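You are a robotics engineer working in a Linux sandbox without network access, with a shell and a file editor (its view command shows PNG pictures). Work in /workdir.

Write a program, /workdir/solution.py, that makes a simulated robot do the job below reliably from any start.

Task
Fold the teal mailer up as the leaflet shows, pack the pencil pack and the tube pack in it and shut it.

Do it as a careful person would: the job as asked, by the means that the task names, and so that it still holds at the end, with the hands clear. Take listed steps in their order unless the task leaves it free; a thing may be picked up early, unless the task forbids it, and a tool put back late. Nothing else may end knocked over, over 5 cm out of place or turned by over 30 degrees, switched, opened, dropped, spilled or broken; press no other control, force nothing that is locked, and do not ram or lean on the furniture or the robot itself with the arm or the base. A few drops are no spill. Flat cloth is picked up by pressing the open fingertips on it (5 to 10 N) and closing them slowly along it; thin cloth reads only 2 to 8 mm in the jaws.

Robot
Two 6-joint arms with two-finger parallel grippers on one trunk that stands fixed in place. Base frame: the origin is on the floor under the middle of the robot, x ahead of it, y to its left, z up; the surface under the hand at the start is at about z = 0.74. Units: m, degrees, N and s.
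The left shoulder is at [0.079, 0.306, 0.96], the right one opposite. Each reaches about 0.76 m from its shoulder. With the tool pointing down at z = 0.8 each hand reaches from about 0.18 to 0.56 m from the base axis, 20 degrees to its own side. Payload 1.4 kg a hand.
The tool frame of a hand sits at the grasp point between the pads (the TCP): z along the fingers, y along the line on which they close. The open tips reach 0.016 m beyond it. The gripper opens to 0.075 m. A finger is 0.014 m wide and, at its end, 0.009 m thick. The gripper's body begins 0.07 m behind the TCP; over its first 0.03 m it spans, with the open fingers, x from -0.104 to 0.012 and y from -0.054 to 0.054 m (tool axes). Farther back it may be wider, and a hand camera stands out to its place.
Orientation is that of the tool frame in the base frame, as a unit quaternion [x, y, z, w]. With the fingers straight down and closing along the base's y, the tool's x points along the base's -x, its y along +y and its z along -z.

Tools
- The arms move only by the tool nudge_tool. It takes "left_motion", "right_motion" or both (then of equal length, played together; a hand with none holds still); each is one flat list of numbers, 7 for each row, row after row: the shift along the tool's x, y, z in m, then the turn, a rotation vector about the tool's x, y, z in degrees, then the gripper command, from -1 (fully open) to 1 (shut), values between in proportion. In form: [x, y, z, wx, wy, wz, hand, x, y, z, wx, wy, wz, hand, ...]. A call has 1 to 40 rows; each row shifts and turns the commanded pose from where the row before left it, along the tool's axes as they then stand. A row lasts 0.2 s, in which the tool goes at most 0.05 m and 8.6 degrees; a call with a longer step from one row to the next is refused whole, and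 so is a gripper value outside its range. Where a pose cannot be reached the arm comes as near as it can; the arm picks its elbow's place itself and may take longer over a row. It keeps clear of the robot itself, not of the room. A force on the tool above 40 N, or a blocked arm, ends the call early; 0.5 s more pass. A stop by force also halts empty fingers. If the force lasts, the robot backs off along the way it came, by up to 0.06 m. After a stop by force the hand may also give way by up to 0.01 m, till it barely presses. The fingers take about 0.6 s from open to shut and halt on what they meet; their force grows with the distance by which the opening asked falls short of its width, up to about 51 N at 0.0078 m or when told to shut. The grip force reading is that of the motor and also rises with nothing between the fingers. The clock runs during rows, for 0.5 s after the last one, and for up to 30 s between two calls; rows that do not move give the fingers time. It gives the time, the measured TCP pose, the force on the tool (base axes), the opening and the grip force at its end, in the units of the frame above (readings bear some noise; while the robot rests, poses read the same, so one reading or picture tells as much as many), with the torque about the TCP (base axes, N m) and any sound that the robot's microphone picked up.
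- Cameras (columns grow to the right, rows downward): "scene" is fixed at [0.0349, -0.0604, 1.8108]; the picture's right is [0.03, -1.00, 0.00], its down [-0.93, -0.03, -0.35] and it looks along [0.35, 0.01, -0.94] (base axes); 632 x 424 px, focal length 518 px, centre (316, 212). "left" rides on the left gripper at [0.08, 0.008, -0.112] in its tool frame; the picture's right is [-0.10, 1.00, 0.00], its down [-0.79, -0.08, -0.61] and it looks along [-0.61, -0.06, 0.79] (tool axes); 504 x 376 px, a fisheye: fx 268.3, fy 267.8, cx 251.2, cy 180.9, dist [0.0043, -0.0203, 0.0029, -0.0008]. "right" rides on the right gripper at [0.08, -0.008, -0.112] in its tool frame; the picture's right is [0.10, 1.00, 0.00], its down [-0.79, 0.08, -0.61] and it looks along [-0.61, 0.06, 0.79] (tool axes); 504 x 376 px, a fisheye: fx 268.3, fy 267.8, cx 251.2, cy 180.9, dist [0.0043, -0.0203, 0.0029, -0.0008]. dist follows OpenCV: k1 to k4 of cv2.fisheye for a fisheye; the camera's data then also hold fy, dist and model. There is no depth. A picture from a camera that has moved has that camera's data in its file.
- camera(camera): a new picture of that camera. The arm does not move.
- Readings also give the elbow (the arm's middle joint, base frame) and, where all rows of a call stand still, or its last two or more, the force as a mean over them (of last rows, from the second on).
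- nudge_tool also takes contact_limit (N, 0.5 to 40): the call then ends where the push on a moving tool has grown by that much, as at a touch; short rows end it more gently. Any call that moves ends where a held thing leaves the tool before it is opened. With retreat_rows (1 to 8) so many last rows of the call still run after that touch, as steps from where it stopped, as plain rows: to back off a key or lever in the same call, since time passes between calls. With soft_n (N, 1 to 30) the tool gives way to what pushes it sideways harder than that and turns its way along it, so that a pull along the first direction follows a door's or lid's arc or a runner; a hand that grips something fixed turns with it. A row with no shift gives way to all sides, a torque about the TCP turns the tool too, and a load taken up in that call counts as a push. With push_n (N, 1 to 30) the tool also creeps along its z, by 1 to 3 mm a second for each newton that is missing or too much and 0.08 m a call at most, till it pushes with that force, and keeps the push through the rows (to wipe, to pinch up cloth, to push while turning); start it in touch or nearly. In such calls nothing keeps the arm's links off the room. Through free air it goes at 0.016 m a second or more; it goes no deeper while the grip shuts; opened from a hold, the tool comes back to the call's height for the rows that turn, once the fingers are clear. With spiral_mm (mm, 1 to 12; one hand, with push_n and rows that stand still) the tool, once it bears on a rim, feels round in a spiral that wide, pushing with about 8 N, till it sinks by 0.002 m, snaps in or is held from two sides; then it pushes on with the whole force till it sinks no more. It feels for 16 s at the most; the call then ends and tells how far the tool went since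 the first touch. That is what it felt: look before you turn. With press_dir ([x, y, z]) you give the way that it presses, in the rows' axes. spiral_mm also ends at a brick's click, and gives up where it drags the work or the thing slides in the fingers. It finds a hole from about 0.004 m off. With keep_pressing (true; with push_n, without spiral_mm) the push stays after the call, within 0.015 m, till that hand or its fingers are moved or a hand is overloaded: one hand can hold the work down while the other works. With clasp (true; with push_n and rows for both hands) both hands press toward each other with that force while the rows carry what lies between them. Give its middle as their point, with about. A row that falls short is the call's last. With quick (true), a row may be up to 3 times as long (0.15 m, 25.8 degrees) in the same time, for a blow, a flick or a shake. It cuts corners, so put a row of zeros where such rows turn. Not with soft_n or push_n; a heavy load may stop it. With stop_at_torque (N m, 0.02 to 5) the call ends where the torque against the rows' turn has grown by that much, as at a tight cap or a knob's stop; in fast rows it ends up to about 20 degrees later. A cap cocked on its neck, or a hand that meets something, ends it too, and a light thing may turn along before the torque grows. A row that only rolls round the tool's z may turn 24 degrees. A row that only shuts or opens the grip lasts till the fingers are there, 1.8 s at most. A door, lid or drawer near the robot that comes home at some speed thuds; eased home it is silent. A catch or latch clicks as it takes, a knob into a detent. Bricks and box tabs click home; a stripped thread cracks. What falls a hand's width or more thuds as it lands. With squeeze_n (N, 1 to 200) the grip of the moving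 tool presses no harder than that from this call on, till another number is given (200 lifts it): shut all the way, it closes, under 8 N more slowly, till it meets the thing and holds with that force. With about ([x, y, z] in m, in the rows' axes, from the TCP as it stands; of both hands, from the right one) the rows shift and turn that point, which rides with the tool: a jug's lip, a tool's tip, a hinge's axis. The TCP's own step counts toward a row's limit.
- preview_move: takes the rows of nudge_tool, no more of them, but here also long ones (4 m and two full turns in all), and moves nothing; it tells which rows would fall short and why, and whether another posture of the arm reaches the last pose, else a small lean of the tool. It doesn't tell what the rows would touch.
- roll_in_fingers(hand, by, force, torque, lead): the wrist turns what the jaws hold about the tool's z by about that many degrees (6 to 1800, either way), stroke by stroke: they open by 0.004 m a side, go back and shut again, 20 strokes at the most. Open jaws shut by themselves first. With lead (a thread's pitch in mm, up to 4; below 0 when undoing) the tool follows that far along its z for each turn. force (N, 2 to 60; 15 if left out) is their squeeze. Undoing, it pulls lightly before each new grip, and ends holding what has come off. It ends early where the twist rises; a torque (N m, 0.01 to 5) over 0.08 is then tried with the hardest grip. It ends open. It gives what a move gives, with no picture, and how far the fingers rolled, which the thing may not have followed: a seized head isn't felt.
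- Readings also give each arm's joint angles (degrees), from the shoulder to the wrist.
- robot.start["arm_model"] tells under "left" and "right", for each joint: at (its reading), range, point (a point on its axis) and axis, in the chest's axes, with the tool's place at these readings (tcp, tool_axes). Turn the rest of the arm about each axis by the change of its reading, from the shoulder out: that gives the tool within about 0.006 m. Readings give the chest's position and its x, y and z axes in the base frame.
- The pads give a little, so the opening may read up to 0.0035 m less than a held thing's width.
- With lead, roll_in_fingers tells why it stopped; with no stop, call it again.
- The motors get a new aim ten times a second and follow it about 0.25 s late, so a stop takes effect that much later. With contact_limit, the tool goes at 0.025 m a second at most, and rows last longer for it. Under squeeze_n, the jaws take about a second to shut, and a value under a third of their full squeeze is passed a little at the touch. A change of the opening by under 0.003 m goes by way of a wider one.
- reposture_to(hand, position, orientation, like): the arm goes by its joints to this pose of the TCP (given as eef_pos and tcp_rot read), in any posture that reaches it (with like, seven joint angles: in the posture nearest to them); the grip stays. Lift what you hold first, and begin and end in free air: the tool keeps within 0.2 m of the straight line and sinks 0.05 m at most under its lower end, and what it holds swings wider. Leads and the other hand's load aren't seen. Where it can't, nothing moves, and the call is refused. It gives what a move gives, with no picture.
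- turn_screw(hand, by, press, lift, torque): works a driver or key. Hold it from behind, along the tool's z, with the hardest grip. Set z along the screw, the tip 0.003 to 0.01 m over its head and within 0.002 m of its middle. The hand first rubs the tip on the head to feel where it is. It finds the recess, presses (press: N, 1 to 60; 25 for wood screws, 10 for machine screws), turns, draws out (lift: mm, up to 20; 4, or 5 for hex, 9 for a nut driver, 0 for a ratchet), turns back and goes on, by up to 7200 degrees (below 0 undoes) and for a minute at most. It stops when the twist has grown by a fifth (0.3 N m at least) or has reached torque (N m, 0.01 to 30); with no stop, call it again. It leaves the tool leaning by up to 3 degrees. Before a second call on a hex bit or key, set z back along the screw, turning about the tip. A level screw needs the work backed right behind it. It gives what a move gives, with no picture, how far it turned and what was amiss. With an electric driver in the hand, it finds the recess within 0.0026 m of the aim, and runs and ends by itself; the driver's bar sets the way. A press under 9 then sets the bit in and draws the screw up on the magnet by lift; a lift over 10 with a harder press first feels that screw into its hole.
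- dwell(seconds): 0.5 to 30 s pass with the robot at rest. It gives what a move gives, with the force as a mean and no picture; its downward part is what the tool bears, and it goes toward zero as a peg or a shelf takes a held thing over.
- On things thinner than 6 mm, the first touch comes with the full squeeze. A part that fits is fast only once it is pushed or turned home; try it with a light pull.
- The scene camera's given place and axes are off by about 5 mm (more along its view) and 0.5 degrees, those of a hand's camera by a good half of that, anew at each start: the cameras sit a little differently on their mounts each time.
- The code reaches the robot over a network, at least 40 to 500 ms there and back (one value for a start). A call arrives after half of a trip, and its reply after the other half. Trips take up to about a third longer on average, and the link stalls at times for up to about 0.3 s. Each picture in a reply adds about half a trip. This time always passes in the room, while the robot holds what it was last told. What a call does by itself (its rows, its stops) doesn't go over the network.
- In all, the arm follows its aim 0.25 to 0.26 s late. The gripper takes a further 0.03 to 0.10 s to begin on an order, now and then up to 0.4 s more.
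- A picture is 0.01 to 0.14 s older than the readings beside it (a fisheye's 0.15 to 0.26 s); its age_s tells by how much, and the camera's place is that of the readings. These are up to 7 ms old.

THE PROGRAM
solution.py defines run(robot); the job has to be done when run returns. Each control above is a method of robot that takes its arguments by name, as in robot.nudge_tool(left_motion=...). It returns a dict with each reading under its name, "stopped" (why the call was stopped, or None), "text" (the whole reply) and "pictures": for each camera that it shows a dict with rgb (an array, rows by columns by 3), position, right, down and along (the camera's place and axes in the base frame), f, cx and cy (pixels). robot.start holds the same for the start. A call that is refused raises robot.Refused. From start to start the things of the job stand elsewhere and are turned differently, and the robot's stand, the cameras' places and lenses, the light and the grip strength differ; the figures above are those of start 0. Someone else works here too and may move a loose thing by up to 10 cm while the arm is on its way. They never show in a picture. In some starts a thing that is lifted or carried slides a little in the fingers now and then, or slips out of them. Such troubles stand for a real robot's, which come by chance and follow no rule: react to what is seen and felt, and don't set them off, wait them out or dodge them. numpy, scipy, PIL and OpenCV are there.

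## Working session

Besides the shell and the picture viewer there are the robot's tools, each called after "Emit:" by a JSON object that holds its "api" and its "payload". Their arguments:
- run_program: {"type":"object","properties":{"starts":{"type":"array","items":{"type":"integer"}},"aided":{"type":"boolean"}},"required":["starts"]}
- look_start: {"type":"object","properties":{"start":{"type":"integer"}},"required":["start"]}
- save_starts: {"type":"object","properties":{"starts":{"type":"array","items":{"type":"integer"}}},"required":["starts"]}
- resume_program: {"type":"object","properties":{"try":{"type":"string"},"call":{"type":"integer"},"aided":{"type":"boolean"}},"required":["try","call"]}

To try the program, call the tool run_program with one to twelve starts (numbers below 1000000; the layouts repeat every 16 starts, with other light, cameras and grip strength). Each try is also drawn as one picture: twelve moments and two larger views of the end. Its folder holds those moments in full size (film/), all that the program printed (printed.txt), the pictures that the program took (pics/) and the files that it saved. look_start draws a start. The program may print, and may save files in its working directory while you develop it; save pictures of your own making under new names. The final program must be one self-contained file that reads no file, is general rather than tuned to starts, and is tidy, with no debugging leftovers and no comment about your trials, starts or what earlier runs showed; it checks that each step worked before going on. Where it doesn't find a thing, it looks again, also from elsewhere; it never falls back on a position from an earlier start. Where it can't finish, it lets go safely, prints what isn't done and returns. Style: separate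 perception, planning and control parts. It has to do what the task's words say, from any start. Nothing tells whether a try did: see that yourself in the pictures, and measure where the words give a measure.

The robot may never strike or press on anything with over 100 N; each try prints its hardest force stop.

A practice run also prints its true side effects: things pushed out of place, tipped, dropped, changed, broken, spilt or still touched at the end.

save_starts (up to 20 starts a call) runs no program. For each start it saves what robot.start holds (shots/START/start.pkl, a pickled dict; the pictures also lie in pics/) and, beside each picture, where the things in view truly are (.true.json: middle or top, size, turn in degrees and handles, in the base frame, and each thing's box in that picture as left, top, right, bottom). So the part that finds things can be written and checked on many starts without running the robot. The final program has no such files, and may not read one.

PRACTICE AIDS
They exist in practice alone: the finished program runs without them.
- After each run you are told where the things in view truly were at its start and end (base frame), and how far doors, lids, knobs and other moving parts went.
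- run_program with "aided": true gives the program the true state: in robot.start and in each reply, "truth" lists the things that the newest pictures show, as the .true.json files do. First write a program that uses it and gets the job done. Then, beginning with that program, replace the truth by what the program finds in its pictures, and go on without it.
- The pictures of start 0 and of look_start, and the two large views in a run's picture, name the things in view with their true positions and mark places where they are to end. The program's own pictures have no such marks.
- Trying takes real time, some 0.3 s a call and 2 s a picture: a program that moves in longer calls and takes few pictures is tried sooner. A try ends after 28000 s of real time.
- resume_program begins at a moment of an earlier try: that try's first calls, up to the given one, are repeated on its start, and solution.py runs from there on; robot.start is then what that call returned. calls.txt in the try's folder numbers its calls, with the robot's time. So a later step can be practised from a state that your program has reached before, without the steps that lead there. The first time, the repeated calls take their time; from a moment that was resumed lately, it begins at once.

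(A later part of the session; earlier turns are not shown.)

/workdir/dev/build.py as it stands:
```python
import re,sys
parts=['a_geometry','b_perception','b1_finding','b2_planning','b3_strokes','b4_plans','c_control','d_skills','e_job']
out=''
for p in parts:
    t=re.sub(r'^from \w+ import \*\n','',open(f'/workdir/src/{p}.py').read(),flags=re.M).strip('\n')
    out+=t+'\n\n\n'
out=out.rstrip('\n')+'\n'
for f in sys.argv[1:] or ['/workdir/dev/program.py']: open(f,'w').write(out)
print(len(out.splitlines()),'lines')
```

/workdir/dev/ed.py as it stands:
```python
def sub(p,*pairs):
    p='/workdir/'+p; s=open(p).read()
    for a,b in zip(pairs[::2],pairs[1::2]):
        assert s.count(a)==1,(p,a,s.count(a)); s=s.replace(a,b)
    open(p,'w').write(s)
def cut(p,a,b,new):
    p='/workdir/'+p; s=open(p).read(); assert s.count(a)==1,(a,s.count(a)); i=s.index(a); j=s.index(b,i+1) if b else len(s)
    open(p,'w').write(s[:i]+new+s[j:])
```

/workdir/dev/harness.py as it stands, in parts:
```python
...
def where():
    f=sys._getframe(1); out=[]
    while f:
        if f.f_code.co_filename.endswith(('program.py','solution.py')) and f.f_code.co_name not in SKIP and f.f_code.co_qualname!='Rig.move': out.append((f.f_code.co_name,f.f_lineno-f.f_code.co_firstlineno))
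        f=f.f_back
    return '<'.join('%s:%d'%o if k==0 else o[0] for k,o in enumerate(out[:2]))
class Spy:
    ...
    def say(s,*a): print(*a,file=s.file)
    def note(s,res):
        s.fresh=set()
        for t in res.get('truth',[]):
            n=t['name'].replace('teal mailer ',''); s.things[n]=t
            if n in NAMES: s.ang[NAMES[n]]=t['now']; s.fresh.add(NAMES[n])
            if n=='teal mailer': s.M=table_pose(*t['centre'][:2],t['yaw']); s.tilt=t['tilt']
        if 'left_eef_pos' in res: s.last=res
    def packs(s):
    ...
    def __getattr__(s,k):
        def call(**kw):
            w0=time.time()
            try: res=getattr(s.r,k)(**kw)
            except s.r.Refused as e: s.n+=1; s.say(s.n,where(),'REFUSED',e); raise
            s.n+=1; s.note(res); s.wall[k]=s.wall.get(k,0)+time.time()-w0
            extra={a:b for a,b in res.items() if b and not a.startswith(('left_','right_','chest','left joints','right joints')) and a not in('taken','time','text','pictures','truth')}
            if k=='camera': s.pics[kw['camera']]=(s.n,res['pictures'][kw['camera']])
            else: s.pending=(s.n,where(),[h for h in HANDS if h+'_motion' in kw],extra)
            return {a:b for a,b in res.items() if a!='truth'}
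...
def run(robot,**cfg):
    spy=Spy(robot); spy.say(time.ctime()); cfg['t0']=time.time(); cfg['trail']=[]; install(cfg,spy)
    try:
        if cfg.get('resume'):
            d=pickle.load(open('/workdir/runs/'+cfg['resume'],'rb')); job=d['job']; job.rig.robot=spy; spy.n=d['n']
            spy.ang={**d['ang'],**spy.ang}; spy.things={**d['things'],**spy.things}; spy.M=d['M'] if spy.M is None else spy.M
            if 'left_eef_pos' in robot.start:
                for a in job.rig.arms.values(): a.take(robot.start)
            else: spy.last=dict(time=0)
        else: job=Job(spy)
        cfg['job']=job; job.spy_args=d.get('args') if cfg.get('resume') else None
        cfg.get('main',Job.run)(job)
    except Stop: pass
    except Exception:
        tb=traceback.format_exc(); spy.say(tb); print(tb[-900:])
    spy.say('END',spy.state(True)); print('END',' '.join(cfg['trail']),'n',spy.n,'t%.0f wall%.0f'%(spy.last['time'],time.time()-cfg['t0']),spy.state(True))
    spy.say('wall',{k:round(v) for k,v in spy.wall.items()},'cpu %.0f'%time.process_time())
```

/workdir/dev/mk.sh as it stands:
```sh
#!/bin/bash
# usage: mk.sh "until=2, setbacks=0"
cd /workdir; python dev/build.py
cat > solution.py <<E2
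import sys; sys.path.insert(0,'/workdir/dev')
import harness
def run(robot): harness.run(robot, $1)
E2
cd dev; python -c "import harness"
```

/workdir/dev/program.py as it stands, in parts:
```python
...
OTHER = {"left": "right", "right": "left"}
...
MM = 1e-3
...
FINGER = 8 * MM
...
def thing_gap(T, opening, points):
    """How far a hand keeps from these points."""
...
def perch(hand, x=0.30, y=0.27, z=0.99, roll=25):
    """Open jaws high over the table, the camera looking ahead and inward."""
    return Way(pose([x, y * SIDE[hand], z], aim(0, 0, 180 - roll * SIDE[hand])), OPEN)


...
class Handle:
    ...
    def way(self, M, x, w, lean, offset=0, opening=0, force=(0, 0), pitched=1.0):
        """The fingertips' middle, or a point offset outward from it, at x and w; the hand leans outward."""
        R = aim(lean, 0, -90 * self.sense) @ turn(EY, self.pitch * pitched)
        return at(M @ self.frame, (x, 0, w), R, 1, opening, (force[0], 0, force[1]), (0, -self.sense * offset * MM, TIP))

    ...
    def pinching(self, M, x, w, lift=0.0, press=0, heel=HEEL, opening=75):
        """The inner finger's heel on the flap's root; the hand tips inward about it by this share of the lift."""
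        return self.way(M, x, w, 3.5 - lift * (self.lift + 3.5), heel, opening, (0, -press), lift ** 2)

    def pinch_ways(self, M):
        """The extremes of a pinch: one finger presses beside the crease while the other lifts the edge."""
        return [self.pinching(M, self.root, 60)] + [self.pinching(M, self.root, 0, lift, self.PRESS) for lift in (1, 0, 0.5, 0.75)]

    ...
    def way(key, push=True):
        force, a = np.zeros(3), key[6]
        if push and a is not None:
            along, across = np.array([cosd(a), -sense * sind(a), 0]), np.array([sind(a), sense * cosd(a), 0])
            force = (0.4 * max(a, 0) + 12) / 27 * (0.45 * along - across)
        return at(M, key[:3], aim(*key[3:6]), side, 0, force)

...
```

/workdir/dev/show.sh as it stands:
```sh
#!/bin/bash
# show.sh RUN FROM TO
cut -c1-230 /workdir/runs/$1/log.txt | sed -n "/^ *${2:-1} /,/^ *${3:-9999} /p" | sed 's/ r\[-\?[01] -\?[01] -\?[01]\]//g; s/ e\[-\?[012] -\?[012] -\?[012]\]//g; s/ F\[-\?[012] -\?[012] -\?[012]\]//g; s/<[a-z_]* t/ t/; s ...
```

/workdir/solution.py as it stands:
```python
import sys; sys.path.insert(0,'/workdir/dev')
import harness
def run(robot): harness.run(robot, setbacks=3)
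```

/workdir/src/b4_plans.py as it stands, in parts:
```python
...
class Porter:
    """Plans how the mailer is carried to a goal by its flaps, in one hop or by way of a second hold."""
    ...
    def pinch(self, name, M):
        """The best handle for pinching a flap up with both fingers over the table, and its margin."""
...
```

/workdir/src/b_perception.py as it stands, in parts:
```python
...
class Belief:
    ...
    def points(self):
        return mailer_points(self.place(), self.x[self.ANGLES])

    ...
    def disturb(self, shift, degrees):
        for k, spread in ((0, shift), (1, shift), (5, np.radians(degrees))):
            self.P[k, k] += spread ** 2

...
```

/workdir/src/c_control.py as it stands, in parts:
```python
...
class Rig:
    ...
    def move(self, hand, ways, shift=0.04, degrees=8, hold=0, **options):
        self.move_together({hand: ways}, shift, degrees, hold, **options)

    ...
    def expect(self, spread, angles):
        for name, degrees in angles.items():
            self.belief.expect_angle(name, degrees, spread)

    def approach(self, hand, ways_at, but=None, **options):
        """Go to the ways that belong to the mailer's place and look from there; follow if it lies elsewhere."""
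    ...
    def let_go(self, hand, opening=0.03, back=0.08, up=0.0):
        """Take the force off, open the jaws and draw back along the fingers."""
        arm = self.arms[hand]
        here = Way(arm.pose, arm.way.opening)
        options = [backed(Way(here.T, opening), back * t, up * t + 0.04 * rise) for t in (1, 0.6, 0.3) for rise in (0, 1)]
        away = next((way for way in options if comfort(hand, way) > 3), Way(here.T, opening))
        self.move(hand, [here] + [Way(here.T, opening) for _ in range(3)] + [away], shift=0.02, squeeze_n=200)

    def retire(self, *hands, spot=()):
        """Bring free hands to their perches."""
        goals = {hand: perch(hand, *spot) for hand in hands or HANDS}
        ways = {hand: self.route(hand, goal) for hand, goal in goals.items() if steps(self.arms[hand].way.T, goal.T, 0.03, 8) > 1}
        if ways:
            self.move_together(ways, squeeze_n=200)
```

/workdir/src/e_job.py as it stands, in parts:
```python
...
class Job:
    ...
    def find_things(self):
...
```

```bash
cd /workdir; cat src/b2_planning.py; dev/show.sh 074_start0 | tail -42 | cut -c1-200
```

```text
from b1_finding import *
# ======================================================================================
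# Planning
# ======================================================================================

OPEN = 0.075
FINGER = 8 * MM
STIFFNESS = np.array([80, 80, 80, 10, 10, 10.0])
STICTION = np.radians([0.28, 0.88, 0.53, 0.52, 0.42, 0.45])
SAG = np.radians([0, 0, -0.22, 0.08, -0.05, 0])


class Setback(Exception):
    """A step did not go as planned."""


class Way:
    """A true tool pose, the jaws' opening, and the force and torque to exert at a point of the tool."""

    def __init__(self, T, opening=None, force=(0, 0, 0), point=(0, 0, TIP), torque=(0, 0, 0)):
        self.T, self.opening = T, opening
        self.force, self.point, self.torque = (np.array(v, float) for v in (force, point, torque))

    def toward(self, other, t):
        def mix(a, b):
            return a * (1 - t) + b * t

        point = mix(self.point, other.point)
        R = between(self.T, other.T, t)[:3, :3]
        p = mix(apply(self.T, point), apply(other.T, point)) - R @ point
        return Way(pose(p, R), mix(self.opening, other.opening), mix(self.force, other.force), point,
                   mix(self.torque, other.torque))

    def wrench(self):
        return np.concatenate([self.force, np.cross(self.T[:3, :3] @ self.point, self.force) + self.torque])


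BALLS = np.array([[0, 0, 9], [92, 0, -123], [-50, 0, -90], [-44, 0, -166]]) * MM


def trunk_gap(T):
    """How far a hand keeps from the robot's own trunk and shoulders."""
    P = apply(T, BALLS)
    gaps = np.hypot(np.maximum(P[:, 0] - 0.153, 0), np.maximum(P[:, 2] - 0.86, 0)) - [0.025, 0.025, 0.07, 0.08]
    return min(gaps.min(), np.hypot(T[0, 3] - 0.06, abs(T[1, 3]) - 0.3) - 0.2)


def hand_gap(A, B):
    """How far two hands keep from each other."""
    radii = np.array([0.025, 0.025, 0.07, 0.07])
    return (np.linalg.norm(apply(A, BALLS)[:, None] - apply(B, BALLS), axis=2) - radii[:, None] - radii).min()


def comfort(hand, way, M=np.eye(4)):
    """The least margin of a way given in the frame M, in degrees to a joint's limit or millimetres to the trunk."""
    kinematics, T = KINEMATICS[hand], M @ way.T
    q = kinematics.solve(T)
    margin = -90.0 if q is None else min(kinematics.slack(q), trunk_gap(T) / MM)
    if margin > 0 and np.linalg.norm(way.force) > 4:
        q = q + kinematics.jacobian(q).T @ (way.wrench().reshape(2, 3) @ M[:3, :3].T).ravel() / STIFFNESS
        margin = min(margin, kinematics.slack(q + [0, 0, 0.1, 0, 0, 0]), trunk_gap(kinematics.forward(q)) / MM)
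    return margin


def least_comfort(hand, ways, M=np.eye(4)):
    least = np.inf
    for way in ways:
        least = min(least, comfort(hand, way, M))
        if least < 0:
            break
    return least


def cuboid(xs, ys, zs):
    return np.array([[x, y, z] for x in xs for y in ys for z in zs]) * MM


FINGER_SOLIDS = [cuboid((-7, 7), (0, 8), (-12, 16)), gripper_solids(0)[0] - [0, 0, 3 * MM]]
HAND_SOLIDS = [cuboid((-104, 12), (-54, 54), (-70, -100)), cuboid((-85, 0), (-40, 40), (-100, -200)),
               cuboid((0, 85), (-10, 10), (-105, -122)), cuboid((72, 114), (-24, 24), (-98, -145))]
FINGER_FACES, HAND_FACES = ([ConvexHull(solid).equations for solid in solids] for solids in (FINGER_SOLIDS, HAND_SOLIDS))


def thing_gap(T, opening, points):
    """How far a hand keeps from these points."""
    local = (points - T[:3, 3]) @ T[:3, :3]
    local = np.vstack([local[np.linalg.norm(local + [0, 0, 0.08], axis=1) < 0.22], [0, 0, 0.1]])
    folded = np.column_stack([local[:, 0], abs(local[:, 1]) - opening / 2, local[:, 2]])
    return min((X @ faces[:, :3].T + faces[:, 3]).max(1).min()
               for X, solids in ((folded, FINGER_FACES), (local, HAND_FACES)) for faces in solids)


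def room_gap(T, opening, points):
    """How far a hand keeps from the table and from these points."""
    finger = np.vstack(FINGER_SOLIDS) + [0, opening / 2, 0]
    corners = np.vstack(HAND_SOLIDS + [finger, finger * [1, -1, 1]])
    return min(thing_gap(T, opening, points), apply(T, corners)[:, 2].min() - TABLE)


def raised(hand, T, lift):
    """A reachable pose this much above T, leaning toward the shoulder as far as it must."""
    p = T[:3, 3] + UP * lift
    home = unit((KINEMATICS[hand].shoulder - p) * [1, 1, 0])
    tilt = np.cross(T[:3, 2], -UP)
    upright = exp_rot(unit(tilt) * np.arccos(np.clip(-T[2, 2], -1, 1))) @ T[:3, :3]
    easy = pose(p, turn(np.cross(UP, home), 35) @ upright)
    options = [between(pose(p, T[:3, :3]), easy, t) for t in np.linspace(0, 1, 7)]
    return next((S for S in options if comfort(hand, Way(S)) > 8), None)


def line(A, B):
    count = steps(A, B, 0.025, 8)
    return [between(A, B, (k + 1) / count) for k in range(count)]


def swing(hand, A, B):
    """Poses from A to B that turn each joint evenly and do not dip."""
    kinematics = KINEMATICS[hand]
    a, b = kinematics.solve(A), kinematics.solve(B)
    count = max(steps(A, B, 0.04, 8), int(np.degrees(abs(b - a).max()) / 8) + 1)
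    poses = []
    for t in np.arange(1, count + 1) / count:
        T = kinematics.forward(a + (b - a) * t)
        high = shifted(T, UP * max(A[2, 3] * (1 - t) + B[2, 3] * t - T[2, 3], 0))
        poses.append(high if kinematics.margin(high) > 3 else T)
    return poses


def route(hand, start, goal, points, other):
    """Ways through free air from start to goal, clear of the points and of the other hand's pose."""
    if KINEMATICS[hand].margin(goal.T) < 0:
        raise Setback(f"the {hand} hand cannot reach {np.round(goal.T[:3, 3], 3)}")

    def gap(T, opening):
        return min(room_gap(T, opening, points), hand_gap(T, other) + 0.02, trunk_gap(T) + 0.02)

    opening = max(start.opening, goal.opening)
    ends = [(way.T[:3, 3], gap(way.T, way.opening)) for way in (start, goal)]
    best = (-np.inf, None)
    for height in np.arange(0.74, 1.07, 0.04):
        A, B = (raised(hand, way.T, max(height - way.T[2, 3], 0)) if height > way.T[2, 3] else way.T for way in (start, goal))
        if A is None or B is None:
            continue
        ways = [Way(T, start.opening) for T in line(start.T, A)] + [Way(T, opening) for T in swing(hand, A, B)]
        ways += [Way(T, goal.opening) for T in line(B, goal.T)]
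        slack = min(min(gap(way.T, way.opening) - min(0.03, *(g + 0.3 * np.linalg.norm(way.T[:3, 3] - p) for p, g in ends)),
                        KINEMATICS[hand].margin(way.T)) for way in ways)
        if slack > best[0]:
            best = (slack, ways)
        if slack > -2 * MM:
            break
    if best[0] < -0.03:
        raise Setback(f"the {hand} hand finds no free way to {np.round(goal.T[:3, 3], 3)}")
    return best[1][:-1] + [goal]
50 pinch:20 t148/299 [394 -137 -131]  |R[31 -36 71] F[-3 1 -1] w74.9 
51 approach:4 t151/304 [394 -137 -131]  |R[-29 -133 14] w36.1 
   52 LOOK right approach:5<clamp good n98 s0.94 a0.98 dM[-1 -1 -1] in+ 29/24  3.0s
SETBACK clamp:8 the front flap lies too low to be clamped
53 let_go:6 t157/317 [394 -137 -131]  |R[-23 -154 103] w59.9 
54 retire:5 t161/322 [394 -137 -131]  |R[162 21 235] w74.6 
   55 LOOK left survey:4 good n56 s0.86 a0.99 dM[6 -1 -0]   1.7s
   56 LOOK right survey:4 good n157 s0.96 a1.00 dM[8 -2 -1] in+ 30/24  2.6s
   HOP pinch ('front', 'right', -1, -30, 0) hold ('front', 'right', -1, 30, 0) False 88 to [360 -100 -175] goal [360 -100 -175] margin 26 0.6s
57 approach:4 t170/342 [394 -137 -131]  |R[30 -35 22] w74.6 
   58 LOOK right approach:5<pinch good n67 s0.76 a0.99 dM[4 -3 -1] in+ 30/24  1.8s
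59 pinch:4 t173/350 [394 -137 -131]  |R[29 -33 10] w74.6 
60 pinch:6 t175/351 [394 -137 -131]  |R[29 -33 5] F[-0 1 7] w74.5 
61 pinch:7 t177/353 [394 -137 -131]  |R[31 -37 -1] e[1 -5 -3] r[-2 0 -0] F[-1 6 28] w73.9 
62 pinch:10 t178/355 [394 -137 -131]  |R[33 -33 5] e[3 4 6] w68.8 {'stopped': 'stopped in row 2 (right hand): the force on the tool passed its limit at 40 N (the readings are from after the stop); the
SETBACK pinch:10<hop stopped in row 2 (right hand): the force on the tool passed its limit at 40 N (the readings are from after the stop); the commanded pose is now the measured one
63 let_go:6 t181/357 [396 -139 -131]  |R[29 -80 90] e[-3 -1 -3] w74.9 {'stops so far': '1, the hardest at 40 N'}
64 retire:5 t183/360 [396 -139 -131]  |R[155 23 228] e[-2 2 -7] w74.9 {'stops so far': '1, the hardest at 40 N'}
   65 LOOK left survey:4 good n57 s0.87 a0.99 dM[5 -3 -0] in+ 30/24  2.9s
   66 LOOK right survey:4 good n159 s0.96 a1.00 dM[7 -3 -1] in+ 30/24  2.1s
   HOP pinch ('front', 'right', -1, -30, 0) hold ('front', 'right', -1, 30, 0) False 88 to [360 -100 -175] goal [360 -100 -175] margin 26 0.6s
67 approach:4 t193/381 [396 -139 -131]  |R[28 -39 16] e[-2 -6 -6] r[-2 0 -0] w74.9 {'stops so far': '1, the hardest at 40 N'}
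   68 LOOK right approach:5<pinch good n62 s0.76 a0.99 dM[4 -4 -1] in+ 30/24 ['outer+'] 4.5s
69 pinch:4 t199/397 [396 -139 -131]  |R[26 -39 5] e[-4 -6 -5] r[-2 1 -0] F[3 -0 -0] w74.9 {'stops so far': '1, the hardest at 40 N'}
70 pinch:6 t201/402 [396 -139 -131]  |R[26 -37 3] e[-4 -9 -0] r[-2 1 -0] F[1 -1 6] w74.9 {'stops so far': '1, the hardest at 40 N'}
71 pinch:7 t203/406 [396 -139 -131]  |R[27 -42 -0] e[-3 -5 -2] r[-2 1 0] F[0 6 29] w74.8 {'stops so far': '1, the hardest at 40 N'}
72 pinch:10 t204/409 [395 -138 -131]  |R[30 -37 5] e[0 5 5] w71.4 {'stopped': 'stopped in row 2 (right hand): the force on the tool passed its limit at 40 N (the readings are from after the stop); the
SETBACK pinch:10<hop stopped in row 2 (right hand): the force on the tool passed its limit at 40 N (the readings are from after the stop); the commanded pose is now the measured one
73 let_go:6 t207/414 [395 -138 -131]  |R[27 -87 87] e[-3 -2 -5] r[-2 1 -0] w75.0 {'stops so far': '2, the hardest at 40 N'}
74 retire:5 t209/417 [395 -138 -131]  |R[159 19 228] e[2 0 -7] r[-2 1 -0] w75.0 {'stops so far': '2, the hardest at 40 N'}
   75 LOOK left survey:4 good n58 s0.87 a0.99 dM[5 -3 -1] in+ 30/24  3.0s
   76 LOOK right survey:4 good n158 s0.96 a1.00 dM[7 -3 -1] in+ 30/24  3.0s
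   HOP pinch ('front', 'right', -1, -30, 0) hold ('front', 'right', -1, 30, 0) False 88 to [360 -100 -175] goal [360 -100 -175] margin 27 0.7s
77 approach:4 t220/441 [395 -138 -131]  |R[31 -41 14] e[1 -8 -8] r[-2 0 -0] w75.0 {'stops so far': '2, the hardest at 40 N'}
   78 LOOK right approach:5<pinch good n61 s0.77 a0.99 dM[4 -4 -1] in+ 30/24 ['outer+'] 3.9s
79 pinch:4 t226/457 [395 -138 -131]  |R[29 -41 3] e[-1 -9 -7] r[-2 0 -0] w75.0 {'stops so far': '2, the hardest at 40 N'}
80 pinch:6 t227/461 [395 -138 -131]  |R[30 -38 3] e[-0 -12 -0] r[-2 0 -0] F[3 -4 7] w74.8 {'stops so far': '2, the hardest at 40 N'}
81 pinch:7 t229/466 [395 -138 -131]  |R[30 -44 -0] e[0 -6 -2] r[-2 0 0] F[1 5 30] w75.1 {'stops so far': '2, the hardest at 40 N'}
82 pinch:10 t230/468 [394 -138 -131]  |R[36 -41 5] e[6 4 5] w69.9 {'stopped': 'stopped in row 2 (right hand): the force on the tool passed its limit at 40 N (the readings are from after the stop); the
SETBACK pinch:10<hop stopped in row 2 (right hand): the force on the tool passed its limit at 40 N (the readings are from after the stop); the commanded pose is now the measured one
END [394 -138 -131] front=8 in+=24 pen[420 365 748 180 0] tub[560 -453 748 -72 0]
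wall {'nudge_tool': 313, 'camera': 61} cpu 86
```

```bash
cd /workdir; for r in 072_start3 072_start11 074_start0 074_start14 074_start7; do echo == $r; cut -c1-250 runs/$r/log.txt | grep "pinch:\(7\|10\|13\|16\|19\)\|HOP" | sed "s/ {'stop.*//; s/<[a-z_]* t[0-9/]* \[[^]]*\]//; s/ to \[.*//" | cut -c1-150; done | head -120
```

```text
== 072_start3
   HOP pinch ('inner+', 'right', 1, 30, 0) hold ('inner+', 'right', 1, -30, 0) False 62
19 pinch:7  |R[139 -33 -0] e[6 -3 -2] r[-0 -3 0] F[-6 -1 31] w74.2 
20 pinch:10  |R[145 -33 -1] e[6 -3 -0] r[-0 -3 0] F[-5 -0 32] w65.3 
21 pinch:13 in+=2 top+=3 |R[144 -30 2] e[-3 -0 3] r[-1 1 0] F[0 -1 29] w64.9 
22 pinch:16 in+=47 |R[139 -30 1] e[-5 -0 -1] r[-0 1 -0] F[1 -2 26] w58.7 
23 pinch:19 in+=20 top+=0 |R[150 -28 9] e[8 2 6] r[-0 -2 1] F[3 0 16] w73.9 
   HOP pinch ('front', 'right', -1, -60, 0) hold ('front', 'left', -1, -30, 0) False 88
39 pinch:7  |R[61 -37 0] e[1 -4 -2] r[-2 -0 0] F[0 3 28] w74.1 
40 pinch:10  |R[61 -39 0] e[1 -2 0] r[-2 -0 0] F[1 2 28] w65.6 
41 pinch:13 front=4 |R[61 -38 0] e[1 3 0] r[1 -0 -0] F[1 0 22] w65.3 
42 pinch:16 front=50 |R[61 -34 -4] e[1 5 -4] r[2 -0 0] F[2 -1 26] w59.9 
43 pinch:19 front=20 |R[61 -41 4] e[1 -5 6] r[-1 -1 -0] F[0 -2 15] w73.8 
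   HOP pinch None hold ('front', 'left', -1, -30, 0) False 88
== 072_start11
   HOP pinch ('front', 'right', -1, 60, -20) hold ('front', 'right', -1, 30, 0) False 88
20 pinch:7  |R[-61 -37 -2] e[-1 -4 -4] r[-3 1 -0] F[1 4 28] w74.6 
21 pinch:10  |R[-61 -39 -2] e[-1 -2 0] r[-2 0 -0] F[0 3 29] w67.3 
22 pinch:13 front=3 |R[-61 -37 -1] e[-1 4 0] r[2 -0 -0] F[1 -1 28] w67.0 
23 pinch:16  |R[-59 -28 -8] e[1 8 -7] r[2 -0 0] F[-1 2 26] w50.9 
24 pinch:19  |R[-60 -41 7] e[-0 -6 10] r[-2 -0 -0] F[1 -2 17] w73.7 
   HOP pinch ('front', 'right', -1, 60, -20) hold ('front', 'right', -1, 30, 0) False 88
36 pinch:7  |R[-59 -38 -1] e[1 -4 -3] r[-2 0 -0] F[-2 4 28] w74.5 
37 pinch:10  |R[-59 -40 -2] e[1 -3 -0] r[-2 0 -0] F[-1 3 29] w66.4 
38 pinch:13 front=5 |R[-60 -38 -1] e[0 4 1] r[2 -1 -0] F[0 -2 28] w66.1 
39 pinch:16 front=52 |R[-57 -35 -5] e[3 4 -4] r[2 -1 0] F[-1 0 25] w59.0 
40 pinch:19 front=22 |R[-60 -42 5] e[0 -4 8] r[-1 -1 -0] F[-0 -1 15] w73.9 
== 074_start0
   HOP pinch ('inner+', 'right', 1, -30, 0) hold ('inner+', 'right', 1, -30, 0) False 62
27 pinch:7  |R[138 33 1] e[5 3 -1] r[1 -3 -0] F[-8 0 30] w73.9 
28 pinch:10  |R[143 32 1] e[6 2 -0] r[0 -3 0] F[-3 -1 30] w64.8 
29 pinch:13 in+=2 top+=3 |R[143 33 2] e[-3 3 1] r[1 1 0] F[0 -1 24] w64.3 
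30 pinch:16 in+=46 top+=5 |R[139 34 -0] e[-5 4 -3] r[1 1 0] F[-0 -1 26] w57.9 
31 pinch:19 in+=18 top+=2 |R[147 34 8] e[6 4 6] r[0 -1 1] F[3 0 15] w73.6 
   HOP pinch ('front', 'right', -1, -30, 0) hold ('front', 'right', -1, 30, 0) False 88
45 pinch:7  |R[34 -37 -0] e[4 -4 -2] r[-2 -0 0] F[2 5 29] w74.1 
46 pinch:10  |R[34 -40 -0] e[4 -3 -0] r[-2 -0 0] F[0 3 29] w66.6 
47 pinch:13 front=4 |R[33 -38 0] e[3 3 1] r[1 -1 -0] F[1 -0 28] w66.3 
48 pinch:16 front=9 |R[33 -31 -6] e[3 8 -6] r[2 -0 1] F[1 -0 25] w53.8 
49 pinch:19  |R[34 -43 7] e[4 -7 9] r[-1 -1 0] F[0 -3 15] w74.0 
   HOP pinch ('front', 'right', -1, -30, 0) hold ('front', 'right', -1, 30, 0) False 88
61 pinch:7  |R[31 -37 -1] e[1 -5 -3] r[-2 0 -0] F[-1 6 28] w73.9 
62 pinch:10  |R[33 -33 5] e[3 4 6] r[-1 -1 -0] F[-0 0 0] w68.8
SETBACK pinch:10<hop stopped in row 2 (right hand): the force on the tool passed its limit at 40 N (the readings are from after the stop); the command
   HOP pinch ('front', 'right', -1, -30, 0) hold ('front', 'right', -1, 30, 0) False 88
71 pinch:7  |R[27 -42 -0] e[-3 -5 -2] r[-2 1 0] F[0 6 29] w74.8
72 pinch:10  |R[30 -37 5] e[0 5 5] r[-0 -0 0] F[-1 2 2] w71.4
SETBACK pinch:10<hop stopped in row 2 (right hand): the force on the tool passed its limit at 40 N (the readings are from after the stop); the command
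   HOP pinch ('front', 'right', -1, -30, 0) hold ('front', 'right', -1, 30, 0) False 88
81 pinch:7  |R[30 -44 -0] e[0 -6 -2] r[-2 0 0] F[1 5 30] w75.1
82 pinch:10  |R[36 -41 5] e[6 4 5] r[-1 -1 -0] F[-1 -1 1] w69.9
SETBACK pinch:10<hop stopped in row 2 (right hand): the force on the tool passed its limit at 40 N (the readings are from after the stop); the command
== 074_start14
   HOP pinch ('inner+', 'right', -1, -30, 0) hold ('inner+', 'left', -1, 30, 20) False 62
   HOP pinch ('inner+', 'right', -1, -30, 0) hold ('inner+', 'left', -1, 30, 20) False 62
24 pinch:7  |R[137 34 -0] e[4 4 -2] r[1 -3 -1] F[-4 0 27] w74.4 
25 pinch:10  |R[140 33 0] e[3 3 0] r[1 -3 -1] F[-4 0 28] w66.3 
26 pinch:13 in+=2 top+=2 |R[138 33 1] e[-4 3 0] r[0 1 -1] F[-0 -2 25] w66.0 
27 pinch:16 in+=47 top+=6 |R[135 33 -3] e[-3 3 -4] r[1 1 0] F[-2 -1 26] w59.9 
28 pinch:19 in+=19 top+=2 |R[142 32 5] e[5 2 7] r[1 -2 -0] F[2 0 16] w74.1 
   HOP pinch ('front', 'left', -1, -60, -20) hold ('front', 'left', -1, -30, -20) False 88
42 pinch:7  |L[63 -35 -1] e[3 -2 -3] r[-2 -1 0] F[0 3 28] w74.3
43 pinch:10  |L[63 -37 -0] e[3 -2 0] r[-2 -1 0] F[2 3 29] w68.3
44 pinch:13 front=4 |L[63 -35 -0] e[3 3 0] r[1 -0 -0] F[-2 -2 25] w67.9
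45 pinch:16 front=48 |L[67 -33 -5] e[7 2 -5] r[1 -2 0] F[-2 -1 22] w60.2
46 pinch:19 front=20 |L[63 -41 4] e[3 -5 6] r[-2 -1 0] F[4 -0 16] w73.3
73 pinch:7  |R[40 187 -2] e[5 3 -4] r[2 -1 0] F[-1 -5 28] w74.5
74 pinch:10  |R[42 190 -3] e[7 3 -1] r[2 -1 0] F[-1 -3 30] w67.2
75 pinch:13 tuck=6 |R[39 188 -2] e[4 -3 1] r[-1 -1 0] F[-0 0 22] w66.6
76 pinch:16 tuck=67 |R[38 185 -7] e[3 -4 -5] r[-1 -0 0] F[1 1 25] w52.8
77 pinch:19 tuck=31 |R[38 197 7] e[3 8 9] r[2 -1 1] F[0 4 14] w73.7
   HOP pinch None hold ('front', 'right', -1, -30, -20) True 88
== 074_start7
   HOP pinch ('inner-', 'left', -1, -30, 0) hold ('inner-', 'left', -1, -30, -20) False 62
27 pinch:7  |L[-136 -29 3] e[-3 1 1] r[-1 3 -0] F[8 -3 32] w74.0 
28 pinch:10  |L[-140 -28 4] e[-3 2 0] r[-1 2 -0] F[3 -1 23] w63.8 
29 pinch:13 in-=2 top-=3 |L[-141 -28 3] e[2 2 -0] r[1 -1 -0] F[1 -0 26] w63.5 
30 pinch:16 in-=45 top-=6 |L[-138 -30 -0] e[2 -0 -4] r[-0 -1 0] F[1 -1 29] w57.9 
31 pinch:19 in-=17 top-=2 |L[-146 -27 8] e[-6 3 7] r[-0 2 -0] F[0 0 19] w74.2 
   HOP pinch ('front', 'right', -1, 30, 0) hold ('front', 'left', -1, 60, 0) False 88
47 pinch:7  |R[-27 -35 -1] e[3 -2 -3] r[-2 -1 -0] F[0 5 28] w74.6 
48 pinch:10  |R[-27 -37 -1] e[3 -2 -0] r[-2 -1 -0] F[2 2 28] w68.9 
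49 pinch:13 front=5 |R[-28 -34 -1] e[2 3 0] r[1 -0 -0] F[0 -0 24] w68.6 
50 pinch:16 front=8 |R[-28 -27 -10] e[2 8 -9] r[2 -0 0] F[-1 -0 24] w50.9 
51 pinch:19  |R[-29 -41 6] e[1 -7 11] r[-2 -0 -0] F[2 -2 16] w73.4 
   HOP pinch ('front', 'right', -1, 30, 0) hold ('front', 'left', -1, 60, 0) False 88
64 pinch:7  |R[-28 -35 -1] e[2 -2 -3] r[-2 -1 -0] F[1 3 27] w74.4 
65 pinch:10  |R[-28 -37 -1] e[2 -2 -0] r[-2 -1 -0] F[-0 2 28] w66.3 
66 pinch:13 front=13 |R[-30 -36 -1] e[0 3 0] r[1 -0 -1] F[-1 -1 24] w65.9 
67 pinch:16 front=60 |R[-29 -32 -5] e[1 4 -5] r[1 -0 -1] F[-1 1 26] w58.6 
68 pinch:19 front=26 |R[-31 -40 4] e[-1 -5 7] r[-1 -1 -1] F[2 -0 16] w74.1 
96 pinch:7  |R[38 188 -2] e[3 4 -4] r[2 -0 -0] F[1 -6 26] w74.3 
97 pinch:10  |R[39 191 -3] e[4 3 -1] r[2 -1 -0] F[1 -6 30] w67.1 
98 pinch:13 tuck=7 |R[38 190 -2] e[3 -2 0] r[-1 -1 0] F[2 1 24] w65.8 
99 pinch:16  |R[38 182 -12] e[3 -9 -10] r[-2 -0 -2] F[1 -0 24] w44.3 
100 pinch:19  |R[38 198 8] e[3 9 13] r[2 -2 1] F[-1 3 18] w73.9 
118 pinch:7  |R[37 186 -2] e[2 3 -4] r[2 -0 0] F[0 -6 28] w74.5 
119 pinch:10  |R[39 190 -3] e[4 3 -1] r[2 -0 0] F[-1 -4 30] w66.5 
120 pinch:13 tuck=15 |R[37 190 -2] e[2 -2 1] r[-1 -0 0] F[1 -0 23] w65.1 
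121 pinch:16 tuck=75 |R[37 184 -8] e[2 -6 -6] r[-1 0 -1] F[2 -2 26] w51.1 
122 pinch:19 tuck=35 |R[37 198 6] e[2 9 9] r[2 -1 1] F[1 3 16] w74.0 
   HOP pinch None hold ('front', 'right', -1, -30, 0) True 88
```

```bash
cd /workdir
cat > dev/t_pinch.py <<'E'
from harness import *
def tip_up(rig,handle,M,v,spy,partial=False):
    hand,arm=handle.hand,rig.arms[handle.hand]; N=v['N']; log=[]
    def P(x,w,lift=0.,press=0,heel=handle.HEEL,opening=75): return handle.way(M,x,w,v['lean']-lift*(handle.lift+v['lean']),heel,opening,(0,-press),lift**2)
    def note(): log.append('%.0f/%.1f/%.0f'%(spy.ang.get(handle.name,-99)+(spy.ang.get('top'+handle.name[-1],0) if 'inner' in handle.name else 0),arm.width*1e3,np.linalg.norm(arm.force)))
    rig.move(hand,P(handle.root,10),shift=0.004)
    x=handle.root-0.7*(handle.where(M,arm.pose,handle.HEEL)[0]-handle.root)
    rig.move(hand,P(x,3,press=1),shift=0.002)
    rig.move(hand,P(handle.where(M,arm.pose,handle.HEEL)[0],2,press=N)); note()
    rig.expect(20,{handle.name:15})
    x,w=handle.where(M,arm.pose,handle.HEEL); log.append('x%.0f'%(x-handle.root))
    try:
        rig.move(hand,P(x,w,0,N,handle.HEEL+2.5,handle.length+v['o1']),hold=4,squeeze_n=v['S1']); note()
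        for lifts,deg,S,o in (([v['t1']],0.9,v['S1'],v['o2']),(np.arange(2,7)/6*(.5 if partial else 1),v['deg'],v['S2'],-6)):
            heel=-(arm.width/2+FINGER)/MM; x,w=handle.where(M,arm.pose,heel)
            rig.move(hand,[P(x,w,t,N,heel,handle.length+o) for t in lifts],degrees=deg,squeeze_n=S); note()
        heel=-(arm.width/2+FINGER)/MM; x,w=handle.where(M,arm.pose,heel); t=.5 if partial else 1
        rig.move(hand,P(x,w,t,N/2,heel),hold=2,squeeze_n=200)
        rig.move(hand,[P(x,w,k*t,0,heel) for w,k in ((3,1),(25,0.85),(40,0.1))],shift=0.02); note()
    except Setback as e:
        log.append('STOP '+str(e)[:40]); rig.let_go(hand,.075,.05)
    rig.belief.disturb(3*MM,2)
    return ' '.join(log)
VAR=dict(A=dict(lean=3.5,N=25,S1=12,S2=16,o1=-2,o2=-4,t1=.2,deg=4.5),B=dict(lean=5,N=23,S1=11,S2=16,o1=1,o2=-2,t1=.22,deg=4.5))
def main(job):
    rig=job.rig; spy=rig.robot; job.find_things(); k=int(abs(spy.start['left_force'][0]*10+spy.start['right_eef_pos'][1]*1e4))
    for name in ('front','tuck','inner+','inner-'):
        margin,handle=Porter(rig.belief,rig.room).pinch(name,rig.M)
        if margin<3: continue
        pts=rig.room.points()
        if min(thing_gap(w.T,w.opening,pts) for w in handle.pinch_ways(rig.M))<.005: continue
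        try:
            rig.retire(OTHER[handle.hand])
            M=rig.approach(handle.hand,lambda M:[handle.pinching(M,handle.root,w) for w in (60,22)],squeeze_n=200)
            k+=1; v='AB'[k%2]; partial='inner' in name
            print(name,v,handle.hand[0],'m%.0f'%margin,tip_up(rig,handle,M,VAR[v],spy,partial))
            if partial or spy.ang.get(name,0)<12: print('  again',tip_up(rig,handle,M,VAR[v],spy))
        except Setback as e: print(name,'setback',str(e)[:80])
    rig.retire()
    a=rig.arms['left']; T=perch('left',.33,.25,.97).T
    r=spy.r.reposture_to(hand='left',position=[round(float(x),4) for x in T[:3,3]],orientation=[float(x) for x in Rotation.from_matrix(T[:3,:3]).as_quat()])
    spy.say('REPOSTURE',T[:3,3],r['text'][:900])
    for s in (1,-1):
        r=spy.r.nudge_tool(left_motion=[0,0,0,0,0,0,-1]*2); spy.say(r['left_eef_pos'],r['left_tcp_rot'])
        for d in (s,-s):
            r=spy.r.nudge_tool(left_motion=[.015*d,.015*d,.015*d,0,0,0,-1]*2+[0,0,0,0,0,0,-1]*2)
        spy.say(r['left_eef_pos'],r['left_tcp_rot'])
E
python - <<'E'
import sys; sys.path.insert(0,'dev')
from ed import *
sub('dev/harness.py',"a not in('taken','time','text','pictures','truth')","a not in('taken','time','text','pictures','truth','stops so far')")
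sub('dev/harness.py',"'cpu %.0f'%time.process_time())","'cpu %.0f'%time.process_time(),'rss',__import__('resource').getrusage(0).ru_maxrss//1000)")
E
dev/mk.sh "main=__import__('t_pinch').main"; cat solution.py; cd dev; python -c "import t_pinch; import resource; print(resource.getrusage(0).ru_maxrss//1000)"
```

```text
2262 lines
import sys; sys.path.insert(0,'/workdir/dev')
import harness
def run(robot): harness.run(robot, main=__import__('t_pinch').main)
97
```

Emit:
{"api": "run_program", "payload": {"starts": [0,1,2,4,5,6,8,9,10,12,13,15], "aided": true}}

```text
start 0: the program ran to its end; ended at 175 s after 71 calls; force stops 1, the hardest at 40 N; side effects: none; picture: runs/075_start0/film.png
truly, at the start (base frame, m): teal mailer middle [0.343, -0.154, 0.741], turned -101.0 degrees; pencil pack middle [0.491, 0.234, 0.748], turned 89.0 degrees; teal mailer inside top [0.347, -0.155, 0.743], turned -101.0 degrees; tube pack middle [0.56, -0.453, 0.748], turned -72.0 degrees; teal mailer right inner wall middle [0.307, -0.332, 0.741], turned to -0.0 degrees (shut 90.0, open 0.0); teal mailer right wall top middle [0.313, -0.301, 0.741], turned to -0.0 degrees (shut 90.0, open 0.0); teal mailer right outer wall middle [0.32, -0.269, 0.741], turned to -0.0 degrees (shut 90.0, open 0.0); teal mailer right front ear middle [0.244, -0.244, 0.741], turned to -0.0 degrees (shut 90.0, open 0.0); teal mailer right back ear middle [0.399, -0.275, 0.741], turned to 0.0 degrees (shut 90.0, open 0.0); teal mailer left inner wall middle [0.379, 0.024, 0.741], turned to -0.0 degrees (shut 90.0, open 0.0); teal mailer right lid wing middle [0.48, -0.282, 0.741], turned to 0.0 degrees (shut 90.0, open 0.0)
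truly, at the end (base frame, m): teal mailer middle [0.334, -0.163, 0.742], turned -102.0 degrees; pencil pack middle [0.491, 0.234, 0.748], turned 89.0 degrees; teal mailer inside top [0.338, -0.164, 0.743], turned -102.0 degrees; tube pack middle [0.56, -0.453, 0.748], turned -72.0 degrees; teal mailer right outer wall middle [0.31, -0.278, 0.742], turned to -0.0 degrees (shut 90.0, open 0.0); teal mailer right inner wall middle [0.298, -0.339, 0.751], turned to 19.1 degrees (shut 90.0, open 0.0); teal mailer right wall top middle [0.304, -0.31, 0.742], turned to 1.1 degrees (shut 90.0, open 0.0); teal mailer right front ear middle [0.235, -0.252, 0.742], turned to 0.2 degrees (shut 90.0, open 0.0); teal mailer right back ear middle [0.39, -0.284, 0.742], turned to 0.1 degrees (shut 90.0, open 0.0); teal mailer front wall middle [0.256, -0.147, 0.742], turned to 0.2 degrees (shut 90.0, open 0.0); teal mailer back wall middle [0.413, -0.179, 0.742], turned to -0.0 degrees (shut 90.0, open 0.0); teal mailer right lid wing middle [0.471, -0.291, 0.742], turned to 0.4 degrees (shut 90.0, open 0.0); teal mailer lid middle [0.49, -0.195, 0.742], turned to -0.0 degrees (shut 90.0, open 0.0); teal mailer left inner wall middle [0.371, 0.015, 0.744], turned to 3.7 degrees (shut 90.0, open 0.0); teal mailer left outer wall middle [0.358, -0.048, 0.742], turned to -0.0 degrees (shut 90.0, open 0.0); teal mailer left front ear middle [0.278, -0.042, 0.742], turned to 0.1 degrees (shut 90.0, open 0.0)
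truly, parts that move: teal mailer right inner wall turns from 90 (shut) to 0 (open) degrees: -0 at the start, -0.9 to 47.6 on the way, 19.1 at the end; teal mailer right wall top turns from 90 (shut) to 0 (open) degrees: -0 at the start, -0 to 10.1 on the way, 1.1 at the end; teal mailer right outer wall turns from 90 (shut) to 0 (open) degrees: -0 at the start, -0.2 to -0 on the way, -0 at the end; teal mailer right front ear turns from 90 (shut) to 0 (open) degrees: -0 at the start, -0 to 0.3 on the way, 0.2 at the end; teal mailer right back ear turns from 90 (shut) to 0 (open) degrees: 0 at the start, 0 to 0.1 on the way, 0.1 at the end; teal mailer left inner wall turns from 90 (shut) to 0 (open) degrees: -0 at the start, -1 to 12.3 on the way, 3.7 at the end; teal mailer right lid wing turns from 90 (shut) to 0 (open) degrees: 0 at the start, 0 to 0.4 on the way, 0.4 at the end; teal mailer front wall turns from 90 (shut) to 0 (open) degrees: 0 at the start, 0 to 0.2 on the way, 0.2 at the end
tuck B r m13 0/74.0/25 x6 STOP stopped in row 5 (right hand): the force
  again 0/73.8/27 x4 0/53.8/22 10/53.2/24 STOP stopped in row 10 (right hand): the arm 
inner+ A r m37 0/74.6/30 x10 1/61.8/30 8/61.1/24 22/60.1/25 0/74.6/1
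  again 0/74.6/31 x11 0/67.2/29 7/66.9/23 52/58.8/27 20/75.2/1
inner- B r m20 -0/74.2/27 x-2 1/63.4/23 8/61.5/24 22/60.8/22 0/74.6/3
  again -0/73.6/26 x-3 0/63.5/23 7/62.2/23 5/49.2/19 5/74.8/4
END  n 64 t165 wall306 [334 -163 -102] in+=19 in-=4* tuck=7* pen[491 234 748 89 0] tub[560 -453 748 -72 0]

start 1: the program ran to its end; ended at 159 s after 68 calls; force stops 0; side effects: none; picture: runs/075_start1/film.png
truly, at the start (base frame, m): teal mailer middle [0.432, 0.087, 0.741], turned -90.0 degrees; pencil pack middle [0.622, 0.324, 0.748], turned 5.0 degrees; teal mailer inside top [0.436, 0.087, 0.743], turned -90.0 degrees; tube pack middle [0.609, -0.161, 0.748], turned 160.0 degrees; teal mailer left front ear middle [0.352, 0.194, 0.741], turned to -0.0 degrees (shut 90.0, open 0.0); teal mailer left inner wall middle [0.431, 0.268, 0.741], turned to -0.0 degrees (shut 90.0, open 0.0); teal mailer left wall top middle [0.431, 0.237, 0.741], turned to -0.0 degrees (shut 90.0, open 0.0); teal mailer left outer wall middle [0.431, 0.204, 0.741], turned to -0.0 degrees (shut 90.0, open 0.0); teal mailer front wall middle [0.352, 0.087, 0.741], turned to 0.0 degrees (shut 90.0, open 0.0); teal mailer left back ear middle [0.51, 0.195, 0.741], turned to 0.0 degrees (shut 90.0, open 0.0); teal mailer back wall middle [0.512, 0.087, 0.741], turned to -0.0 degrees (shut 90.0, open 0.0); teal mailer left lid wing middle [0.591, 0.186, 0.741], turned to 0.0 degrees (shut 90.0, open 0.0); teal mailer right front ear middle [0.353, -0.021, 0.741], turned to -0.0 degrees (shut 90.0, open 0.0); teal mailer right outer wall middle [0.432, -0.031, 0.741], turned to -0.0 degrees (shut 90.0, open 0.0); teal mailer lid middle [0.591, 0.088, 0.741],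 turned to -0.0 degrees (shut 90.0, open 0.0); teal mailer right back ear middle [0.511, -0.02, 0.741], turned to 0.0 degrees (shut 90.0, open 0.0)
truly, at the end (base frame, m): teal mailer middle [0.425, 0.085, 0.742], turned -90.0 degrees; pencil pack middle [0.622, 0.324, 0.748], turned 5.0 degrees; teal mailer inside top [0.429, 0.085, 0.743], turned -90.0 degrees; tube pack middle [0.609, -0.161, 0.748], turned 160.0 degrees; teal mailer left front ear middle [0.346, 0.192, 0.742], turned to 0.1 degrees (shut 90.0, open 0.0); teal mailer left inner wall middle [0.425, 0.265, 0.75], turned to 16.6 degrees (shut 90.0, open 0.0); teal mailer left wall top middle [0.425, 0.235, 0.742], turned to 0.5 degrees (shut 90.0, open 0.0); teal mailer left outer wall middle [0.425, 0.202, 0.742], turned to -0.0 degrees (shut 90.0, open 0.0); teal mailer front wall middle [0.345, 0.085, 0.742], turned to 0.1 degrees (shut 90.0, open 0.0); teal mailer left back ear middle [0.504, 0.192, 0.742], turned to 0.0 degrees (shut 90.0, open 0.0); teal mailer right inner wall middle [0.425, -0.095, 0.752], turned to 19.4 degrees (shut 90.0, open 0.0); teal mailer back wall middle [0.506, 0.085, 0.742], turned to -0.0 degrees (shut 90.0, open 0.0); teal mailer right wall top middle [0.425, -0.065, 0.742], turned to 1.1 degrees (shut 90.0, open 0.0); teal mailer left lid wing middle [0.585, 0.183, 0.742], turned to 0.0 degrees (shut 90.0, open 0.0); teal mailer right front ear middle [0.346, -0.022, 0.742], turned to 0.1 degrees (shut 90.0, open 0.0); teal mailer right outer wall middle [0.425, -0.033, 0.742], turned to -0.0 degrees (shut 90.0, open 0.0)
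truly, parts that move: teal mailer left front ear turns from 90 (shut) to 0 (open) degrees: -0 at the start, -0 to 0.1 on the way, 0.1 at the end; teal mailer left inner wall turns from 90 (shut) to 0 (open) degrees: -0 at the start, -0.8 to 43 on the way, 16.6 at the end; teal mailer left wall top turns from 90 (shut) to 0 (open) degrees: -0 at the start, -0 to 9.6 on the way, 0.5 at the end; teal mailer left outer wall turns from 90 (shut) to 0 (open) degrees: -0 at the start, -0.2 to 0.1 on the way, -0 at the end; teal mailer front wall turns from 90 (shut) to 0 (open) degrees: 0 at the start, 0 to 0.1 on the way, 0.1 at the end; teal mailer left back ear turns from 90 (shut) to 0 (open) degrees: 0 at the start, 0 to 0 on the way, 0 at the end; teal mailer back wall turns from 90 (shut) to 0 (open) degrees: -0 at the start, -0.1 to 0.1 on the way, -0 at the end; teal mailer left lid wing turns from 90 (shut) to 0 (open) degrees: 0 at the start, 0 to 0 on the way, 0 at the end
front B l m8 0/74.2/25 x10 0/59.0/25 0/56.6/24 0/50.7/25 0/74.8/3
  again 0/74.0/25 x9 0/58.7/24 0/56.9/24 0/49.8/24 0/75.2/1
inner+ A r m10 1/74.4/29 x6 1/65.6/30 6/64.9/26 23/63.8/26 0/75.0/1
  again 0/74.7/27 x6 0/66.8/29 6/65.9/27 52/55.7/25 21/74.8/3
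inner- B l m27 0/74.3/30 x8 1/60.7/26 7/60.2/21 21/59.1/24 0/75.0/4
  again -0/73.8/31 x6 0/61.8/26 6/60.6/21 47/51.9/21 17/74.4/1
END  n 61 t151 wall268 [425 85 -90] in+=19 in-=17 pen[622 324 748 5 0] tub[609 -161 748 160 0]

start 2: the program ran to its end; ended at 170 s after 68 calls; force stops 0; side effects: none; picture: runs/075_start2/film.png
truly, at the start (base frame, m): teal mailer middle [0.414, -0.002, 0.741], turned 67.0 degrees; pencil pack middle [0.414, 0.299, 0.748], turned 69.0 degrees; teal mailer inside top [0.411, -0.001, 0.743], turned 67.0 degrees; tube pack middle [0.459, -0.219, 0.748], turned 69.0 degrees; teal mailer right lid wing middle [0.304, 0.149, 0.741], turned to 0.0 degrees (shut 90.0, open 0.0); teal mailer right back ear middle [0.383, 0.127, 0.741], turned to 0.0 degrees (shut 90.0, open 0.0); teal mailer right wall top middle [0.472, 0.136, 0.741], turned to -0.0 degrees (shut 90.0, open 0.0); teal mailer right inner wall middle [0.484, 0.165, 0.741], turned to -0.0 degrees (shut 90.0, open 0.0); teal mailer right outer wall middle [0.459, 0.106, 0.741], turned to -0.0 degrees (shut 90.0, open 0.0); teal mailer lid middle [0.267, 0.059, 0.741], turned to -0.0 degrees (shut 90.0, open 0.0); teal mailer back wall middle [0.34, 0.028, 0.741], turned to -0.0 degrees (shut 90.0, open 0.0); teal mailer tuck flap middle [0.198, 0.087, 0.741], turned to -0.0 degrees (shut 90.0, open 0.0); teal mailer right front ear middle [0.529, 0.066, 0.741], turned to -0.0 degrees (shut 90.0, open 0.0); teal mailer left lid wing middle [0.229, -0.032, 0.741], turned to 0.0 degrees (shut 90.0, open 0.0); teal mailer front wall middle [0.489, -0.033, 0.741], turned to 0.0 degrees (shut 90.0, open 0.0); teal mailer left back ear middle [0.3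, -0.071, 0.741], turned to 0.0 degrees (shut 90.0, open 0.0)
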